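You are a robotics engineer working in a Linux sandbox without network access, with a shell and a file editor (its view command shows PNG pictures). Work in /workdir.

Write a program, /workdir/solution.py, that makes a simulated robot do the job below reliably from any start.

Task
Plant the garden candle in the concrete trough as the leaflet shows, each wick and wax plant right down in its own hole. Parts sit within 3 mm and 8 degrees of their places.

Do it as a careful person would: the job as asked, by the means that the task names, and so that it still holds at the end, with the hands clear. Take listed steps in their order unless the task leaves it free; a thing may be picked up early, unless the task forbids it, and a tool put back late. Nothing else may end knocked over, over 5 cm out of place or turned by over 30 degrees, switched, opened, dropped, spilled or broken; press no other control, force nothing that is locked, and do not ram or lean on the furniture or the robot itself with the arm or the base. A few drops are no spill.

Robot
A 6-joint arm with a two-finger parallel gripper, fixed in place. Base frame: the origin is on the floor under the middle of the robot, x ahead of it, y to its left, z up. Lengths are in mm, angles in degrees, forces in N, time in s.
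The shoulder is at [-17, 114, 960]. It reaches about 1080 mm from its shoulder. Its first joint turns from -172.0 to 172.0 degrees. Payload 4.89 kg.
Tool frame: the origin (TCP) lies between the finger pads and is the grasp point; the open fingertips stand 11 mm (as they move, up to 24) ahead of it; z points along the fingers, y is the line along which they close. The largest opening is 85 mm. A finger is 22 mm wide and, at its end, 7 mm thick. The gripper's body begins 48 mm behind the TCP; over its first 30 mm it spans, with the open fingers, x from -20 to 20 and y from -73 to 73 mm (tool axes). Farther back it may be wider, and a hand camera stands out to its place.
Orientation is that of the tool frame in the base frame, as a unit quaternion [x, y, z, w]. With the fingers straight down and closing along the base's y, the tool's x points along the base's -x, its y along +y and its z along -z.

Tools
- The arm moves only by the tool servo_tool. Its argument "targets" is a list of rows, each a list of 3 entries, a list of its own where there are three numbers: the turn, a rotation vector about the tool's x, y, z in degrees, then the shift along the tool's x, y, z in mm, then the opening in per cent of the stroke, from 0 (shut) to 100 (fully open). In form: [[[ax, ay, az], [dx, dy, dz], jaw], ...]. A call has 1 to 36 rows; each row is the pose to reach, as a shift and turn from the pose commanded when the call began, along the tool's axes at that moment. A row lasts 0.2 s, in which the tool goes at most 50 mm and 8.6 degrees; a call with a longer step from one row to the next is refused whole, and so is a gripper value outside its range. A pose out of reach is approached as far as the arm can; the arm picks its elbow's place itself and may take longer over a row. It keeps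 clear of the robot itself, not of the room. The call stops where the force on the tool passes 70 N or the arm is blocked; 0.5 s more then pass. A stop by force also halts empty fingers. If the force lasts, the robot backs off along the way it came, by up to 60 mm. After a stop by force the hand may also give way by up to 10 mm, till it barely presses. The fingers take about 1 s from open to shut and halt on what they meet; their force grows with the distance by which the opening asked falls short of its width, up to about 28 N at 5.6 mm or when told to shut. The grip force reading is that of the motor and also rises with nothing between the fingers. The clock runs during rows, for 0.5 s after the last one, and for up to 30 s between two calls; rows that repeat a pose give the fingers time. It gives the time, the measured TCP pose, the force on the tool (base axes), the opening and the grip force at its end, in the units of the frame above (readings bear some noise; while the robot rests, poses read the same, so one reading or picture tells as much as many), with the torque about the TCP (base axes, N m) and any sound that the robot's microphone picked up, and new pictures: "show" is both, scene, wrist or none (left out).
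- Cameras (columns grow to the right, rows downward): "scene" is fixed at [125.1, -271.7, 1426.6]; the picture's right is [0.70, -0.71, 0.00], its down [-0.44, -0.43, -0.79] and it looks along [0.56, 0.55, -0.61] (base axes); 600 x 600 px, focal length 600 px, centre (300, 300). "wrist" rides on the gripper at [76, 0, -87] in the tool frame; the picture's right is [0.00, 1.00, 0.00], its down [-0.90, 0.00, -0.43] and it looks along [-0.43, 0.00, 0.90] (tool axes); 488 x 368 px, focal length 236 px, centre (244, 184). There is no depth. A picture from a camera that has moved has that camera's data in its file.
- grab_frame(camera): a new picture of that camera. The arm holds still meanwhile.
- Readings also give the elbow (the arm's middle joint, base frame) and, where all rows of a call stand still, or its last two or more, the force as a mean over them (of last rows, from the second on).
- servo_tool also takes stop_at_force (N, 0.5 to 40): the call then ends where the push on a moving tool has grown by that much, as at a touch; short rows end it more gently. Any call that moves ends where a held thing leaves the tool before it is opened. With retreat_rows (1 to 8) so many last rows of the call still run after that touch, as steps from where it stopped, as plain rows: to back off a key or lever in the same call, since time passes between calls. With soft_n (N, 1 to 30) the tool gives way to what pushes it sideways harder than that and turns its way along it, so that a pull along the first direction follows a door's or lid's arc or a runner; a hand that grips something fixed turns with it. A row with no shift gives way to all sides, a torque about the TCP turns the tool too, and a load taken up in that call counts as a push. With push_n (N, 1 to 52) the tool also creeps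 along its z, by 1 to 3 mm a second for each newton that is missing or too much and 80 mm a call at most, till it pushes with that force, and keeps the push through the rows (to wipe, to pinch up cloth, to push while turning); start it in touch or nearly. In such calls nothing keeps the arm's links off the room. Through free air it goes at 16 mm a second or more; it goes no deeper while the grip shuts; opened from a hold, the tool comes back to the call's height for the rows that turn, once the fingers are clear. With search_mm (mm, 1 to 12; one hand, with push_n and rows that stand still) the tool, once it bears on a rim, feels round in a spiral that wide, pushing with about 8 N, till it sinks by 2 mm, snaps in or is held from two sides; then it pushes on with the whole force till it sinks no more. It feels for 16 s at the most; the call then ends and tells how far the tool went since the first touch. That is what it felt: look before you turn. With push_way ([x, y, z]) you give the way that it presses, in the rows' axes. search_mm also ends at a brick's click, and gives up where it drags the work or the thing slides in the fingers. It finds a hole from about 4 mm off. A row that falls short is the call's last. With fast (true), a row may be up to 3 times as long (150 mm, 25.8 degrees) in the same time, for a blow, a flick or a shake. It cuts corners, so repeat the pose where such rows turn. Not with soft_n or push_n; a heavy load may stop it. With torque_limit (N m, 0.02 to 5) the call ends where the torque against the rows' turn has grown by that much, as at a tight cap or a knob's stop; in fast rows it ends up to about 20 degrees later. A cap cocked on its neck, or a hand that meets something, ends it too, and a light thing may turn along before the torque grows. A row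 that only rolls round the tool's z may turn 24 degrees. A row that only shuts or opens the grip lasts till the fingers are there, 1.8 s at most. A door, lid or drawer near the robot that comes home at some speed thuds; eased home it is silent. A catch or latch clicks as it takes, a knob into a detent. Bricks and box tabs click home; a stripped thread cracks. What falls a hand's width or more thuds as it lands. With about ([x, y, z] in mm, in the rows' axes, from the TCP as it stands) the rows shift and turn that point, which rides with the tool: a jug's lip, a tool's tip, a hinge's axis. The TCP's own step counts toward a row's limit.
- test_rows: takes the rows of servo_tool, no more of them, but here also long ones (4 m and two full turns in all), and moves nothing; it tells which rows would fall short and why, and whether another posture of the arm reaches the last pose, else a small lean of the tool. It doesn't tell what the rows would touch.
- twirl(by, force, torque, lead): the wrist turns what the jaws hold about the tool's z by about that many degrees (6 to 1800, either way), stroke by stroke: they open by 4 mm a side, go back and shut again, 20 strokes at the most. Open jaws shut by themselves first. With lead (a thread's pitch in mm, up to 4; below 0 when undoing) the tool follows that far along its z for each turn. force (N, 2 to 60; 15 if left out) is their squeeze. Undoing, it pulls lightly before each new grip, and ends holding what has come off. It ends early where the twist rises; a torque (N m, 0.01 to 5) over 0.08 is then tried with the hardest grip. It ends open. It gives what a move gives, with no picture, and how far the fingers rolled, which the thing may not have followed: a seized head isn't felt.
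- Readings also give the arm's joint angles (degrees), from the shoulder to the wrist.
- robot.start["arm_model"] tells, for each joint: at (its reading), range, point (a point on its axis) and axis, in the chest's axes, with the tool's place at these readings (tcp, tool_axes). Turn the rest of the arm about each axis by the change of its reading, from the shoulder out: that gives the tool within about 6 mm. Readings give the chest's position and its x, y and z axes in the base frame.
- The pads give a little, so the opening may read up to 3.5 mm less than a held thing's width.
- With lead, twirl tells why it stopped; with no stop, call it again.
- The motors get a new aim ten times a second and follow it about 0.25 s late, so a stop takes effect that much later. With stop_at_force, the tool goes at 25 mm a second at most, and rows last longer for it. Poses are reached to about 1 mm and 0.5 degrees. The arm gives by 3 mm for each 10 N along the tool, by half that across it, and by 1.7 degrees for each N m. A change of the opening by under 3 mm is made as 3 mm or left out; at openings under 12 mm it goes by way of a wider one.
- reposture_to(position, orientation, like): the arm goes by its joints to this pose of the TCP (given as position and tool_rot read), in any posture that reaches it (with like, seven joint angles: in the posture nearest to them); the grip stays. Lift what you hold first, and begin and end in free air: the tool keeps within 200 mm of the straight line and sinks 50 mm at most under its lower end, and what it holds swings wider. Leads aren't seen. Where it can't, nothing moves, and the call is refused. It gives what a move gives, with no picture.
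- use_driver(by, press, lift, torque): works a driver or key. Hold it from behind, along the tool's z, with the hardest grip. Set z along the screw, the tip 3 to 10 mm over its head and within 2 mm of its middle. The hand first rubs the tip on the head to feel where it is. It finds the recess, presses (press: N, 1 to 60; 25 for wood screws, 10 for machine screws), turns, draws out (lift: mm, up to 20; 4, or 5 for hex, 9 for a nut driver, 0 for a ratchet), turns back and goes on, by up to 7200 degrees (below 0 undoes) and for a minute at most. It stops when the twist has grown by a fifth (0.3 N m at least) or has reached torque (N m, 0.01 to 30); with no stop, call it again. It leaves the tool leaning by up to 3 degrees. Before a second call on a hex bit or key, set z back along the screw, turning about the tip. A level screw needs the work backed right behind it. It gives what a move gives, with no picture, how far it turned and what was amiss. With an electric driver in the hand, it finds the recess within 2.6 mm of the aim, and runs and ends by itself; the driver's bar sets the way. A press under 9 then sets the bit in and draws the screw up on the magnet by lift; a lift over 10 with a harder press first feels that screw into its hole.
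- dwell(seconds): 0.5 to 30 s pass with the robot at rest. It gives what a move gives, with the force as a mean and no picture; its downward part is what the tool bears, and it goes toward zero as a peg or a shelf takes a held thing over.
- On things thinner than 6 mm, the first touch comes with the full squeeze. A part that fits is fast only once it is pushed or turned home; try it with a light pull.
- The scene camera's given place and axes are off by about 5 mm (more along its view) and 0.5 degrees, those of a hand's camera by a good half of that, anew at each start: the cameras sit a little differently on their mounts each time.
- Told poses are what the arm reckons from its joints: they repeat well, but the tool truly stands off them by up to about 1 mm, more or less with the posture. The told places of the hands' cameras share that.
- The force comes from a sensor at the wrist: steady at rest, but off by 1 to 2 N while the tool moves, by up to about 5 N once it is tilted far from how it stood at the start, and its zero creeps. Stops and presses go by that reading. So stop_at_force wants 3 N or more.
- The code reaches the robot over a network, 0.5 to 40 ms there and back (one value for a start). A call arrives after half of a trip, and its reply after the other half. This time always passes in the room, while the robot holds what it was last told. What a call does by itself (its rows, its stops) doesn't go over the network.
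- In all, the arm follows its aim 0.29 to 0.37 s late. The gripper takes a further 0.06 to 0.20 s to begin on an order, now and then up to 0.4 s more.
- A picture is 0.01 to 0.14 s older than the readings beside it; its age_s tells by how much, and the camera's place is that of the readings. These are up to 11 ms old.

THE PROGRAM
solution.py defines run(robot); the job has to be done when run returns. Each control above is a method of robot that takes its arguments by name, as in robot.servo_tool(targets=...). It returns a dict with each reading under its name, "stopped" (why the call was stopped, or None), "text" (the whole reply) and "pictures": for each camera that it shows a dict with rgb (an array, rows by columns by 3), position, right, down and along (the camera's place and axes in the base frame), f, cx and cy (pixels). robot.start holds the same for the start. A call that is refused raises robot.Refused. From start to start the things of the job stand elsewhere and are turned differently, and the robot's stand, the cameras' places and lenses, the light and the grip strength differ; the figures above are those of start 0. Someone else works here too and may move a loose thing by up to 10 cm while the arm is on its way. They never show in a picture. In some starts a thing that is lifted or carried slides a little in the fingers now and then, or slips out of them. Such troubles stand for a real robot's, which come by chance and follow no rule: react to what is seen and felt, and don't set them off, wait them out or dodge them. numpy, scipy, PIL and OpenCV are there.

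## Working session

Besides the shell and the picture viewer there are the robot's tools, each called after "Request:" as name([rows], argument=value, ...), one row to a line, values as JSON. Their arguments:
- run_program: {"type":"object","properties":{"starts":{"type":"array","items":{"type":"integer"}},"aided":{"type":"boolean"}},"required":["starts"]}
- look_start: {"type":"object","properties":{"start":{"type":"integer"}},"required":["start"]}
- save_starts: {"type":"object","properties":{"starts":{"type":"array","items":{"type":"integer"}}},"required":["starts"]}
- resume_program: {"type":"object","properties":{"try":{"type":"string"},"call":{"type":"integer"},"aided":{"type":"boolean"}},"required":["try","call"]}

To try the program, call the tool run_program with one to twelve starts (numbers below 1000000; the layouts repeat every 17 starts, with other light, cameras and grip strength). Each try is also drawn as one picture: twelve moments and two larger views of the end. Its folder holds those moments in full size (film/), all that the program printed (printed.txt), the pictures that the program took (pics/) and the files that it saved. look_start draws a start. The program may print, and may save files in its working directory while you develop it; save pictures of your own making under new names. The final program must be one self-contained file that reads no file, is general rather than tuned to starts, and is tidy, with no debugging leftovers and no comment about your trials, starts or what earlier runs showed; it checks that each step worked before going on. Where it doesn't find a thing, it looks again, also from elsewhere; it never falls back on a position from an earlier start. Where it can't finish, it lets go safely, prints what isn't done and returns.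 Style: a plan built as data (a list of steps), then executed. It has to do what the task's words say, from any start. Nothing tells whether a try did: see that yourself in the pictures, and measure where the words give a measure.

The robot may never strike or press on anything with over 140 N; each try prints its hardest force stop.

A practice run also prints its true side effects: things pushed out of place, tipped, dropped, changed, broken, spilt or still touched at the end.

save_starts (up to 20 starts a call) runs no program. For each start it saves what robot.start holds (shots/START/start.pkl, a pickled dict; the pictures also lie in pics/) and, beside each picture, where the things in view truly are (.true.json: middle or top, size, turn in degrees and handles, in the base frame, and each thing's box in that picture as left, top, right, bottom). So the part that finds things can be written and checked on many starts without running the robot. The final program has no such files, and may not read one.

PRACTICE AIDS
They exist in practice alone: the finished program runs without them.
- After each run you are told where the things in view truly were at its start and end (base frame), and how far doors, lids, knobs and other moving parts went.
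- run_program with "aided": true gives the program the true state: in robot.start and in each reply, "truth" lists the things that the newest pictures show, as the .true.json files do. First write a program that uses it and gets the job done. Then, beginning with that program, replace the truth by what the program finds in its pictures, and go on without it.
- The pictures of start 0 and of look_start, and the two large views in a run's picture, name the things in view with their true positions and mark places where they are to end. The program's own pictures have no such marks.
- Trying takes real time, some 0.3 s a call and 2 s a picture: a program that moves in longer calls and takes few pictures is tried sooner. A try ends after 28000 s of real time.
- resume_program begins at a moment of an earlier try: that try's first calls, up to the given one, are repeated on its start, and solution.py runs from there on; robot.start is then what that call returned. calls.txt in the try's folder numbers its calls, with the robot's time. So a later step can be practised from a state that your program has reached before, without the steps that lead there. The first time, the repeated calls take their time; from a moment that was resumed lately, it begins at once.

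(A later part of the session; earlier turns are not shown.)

View /tmp/ends.png

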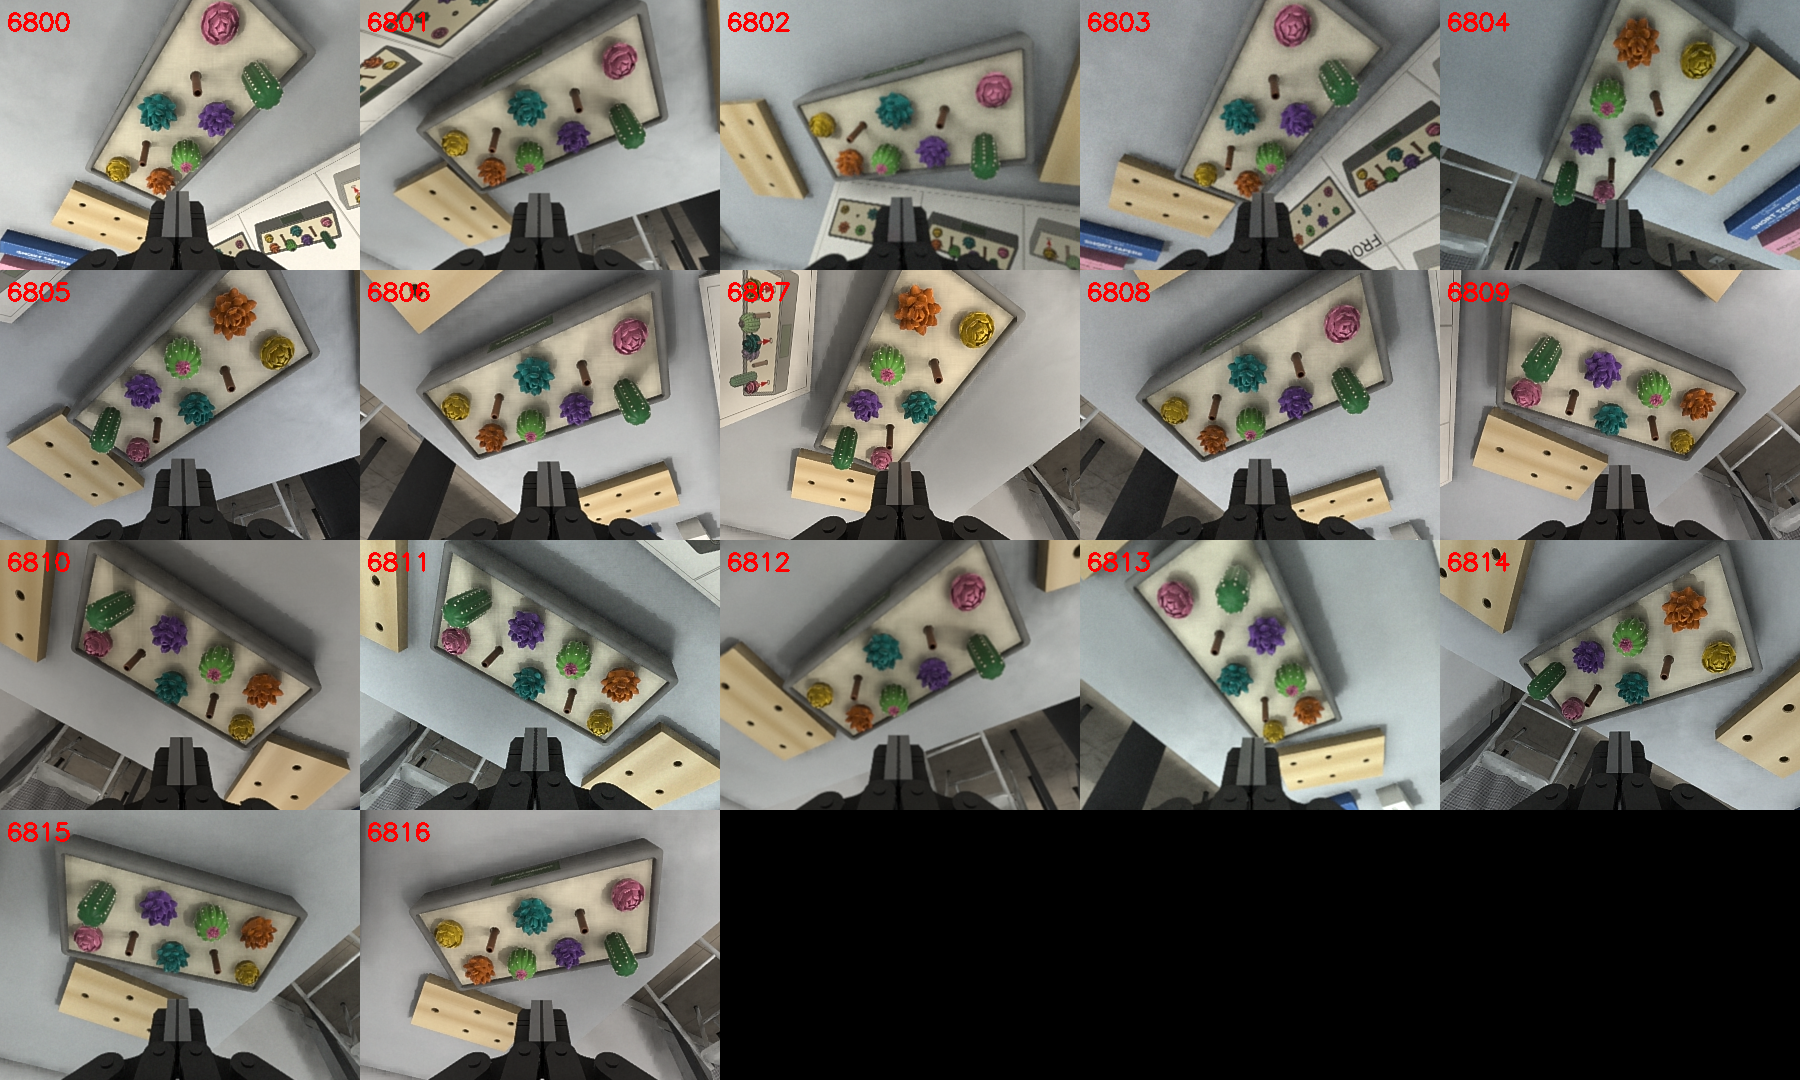

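View /tmp/f6800.png

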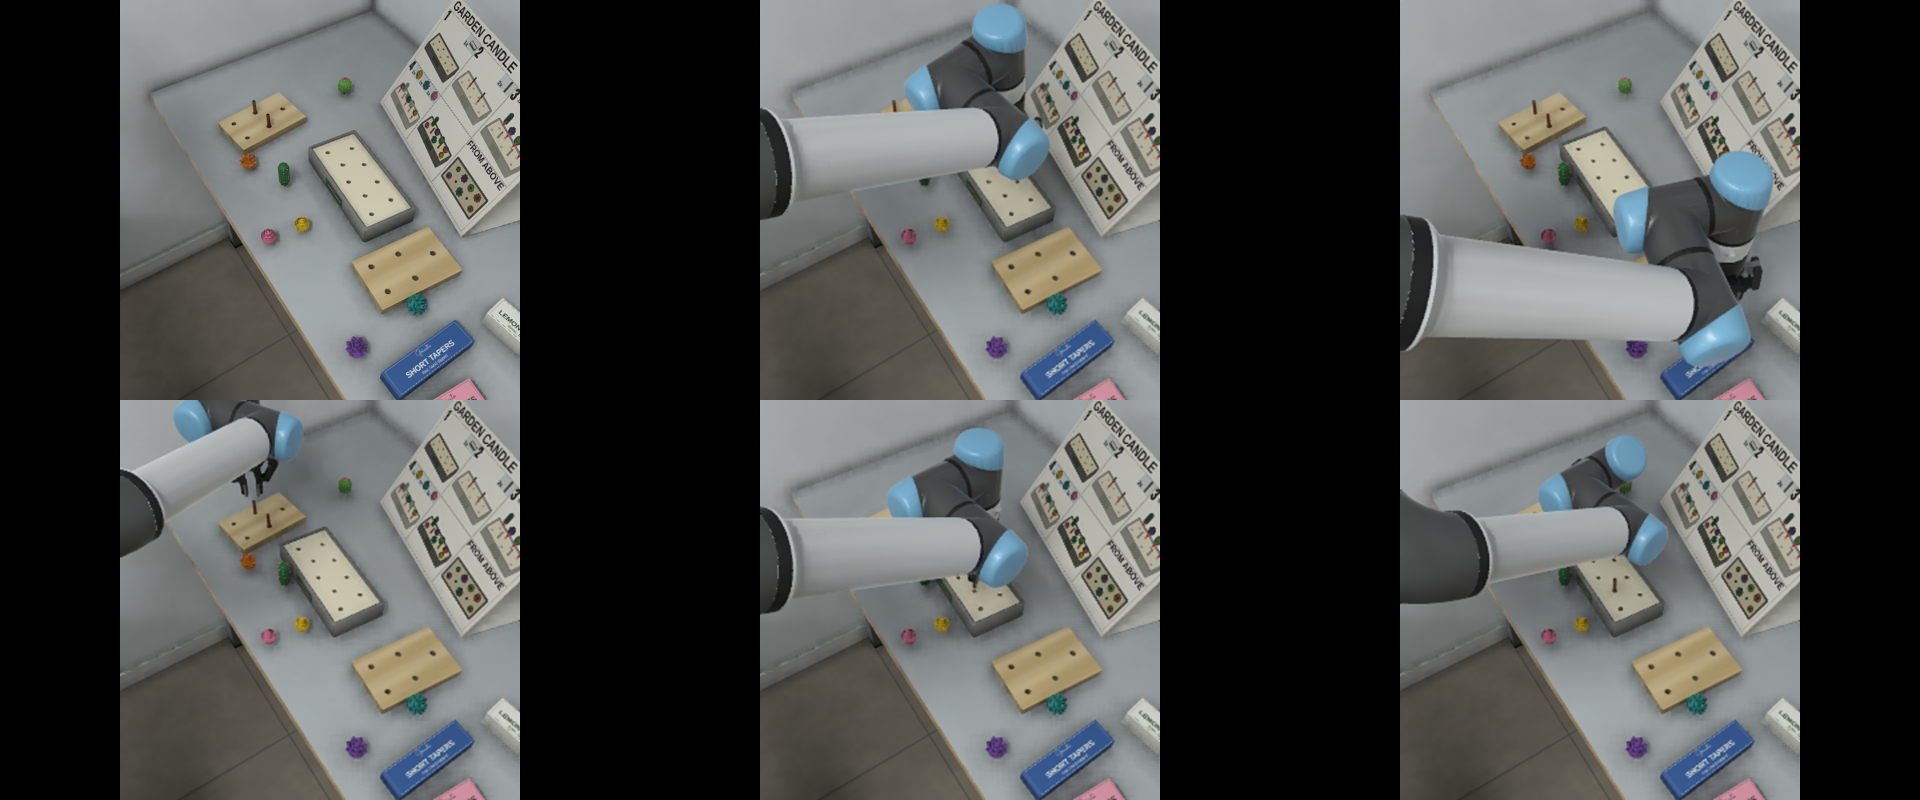

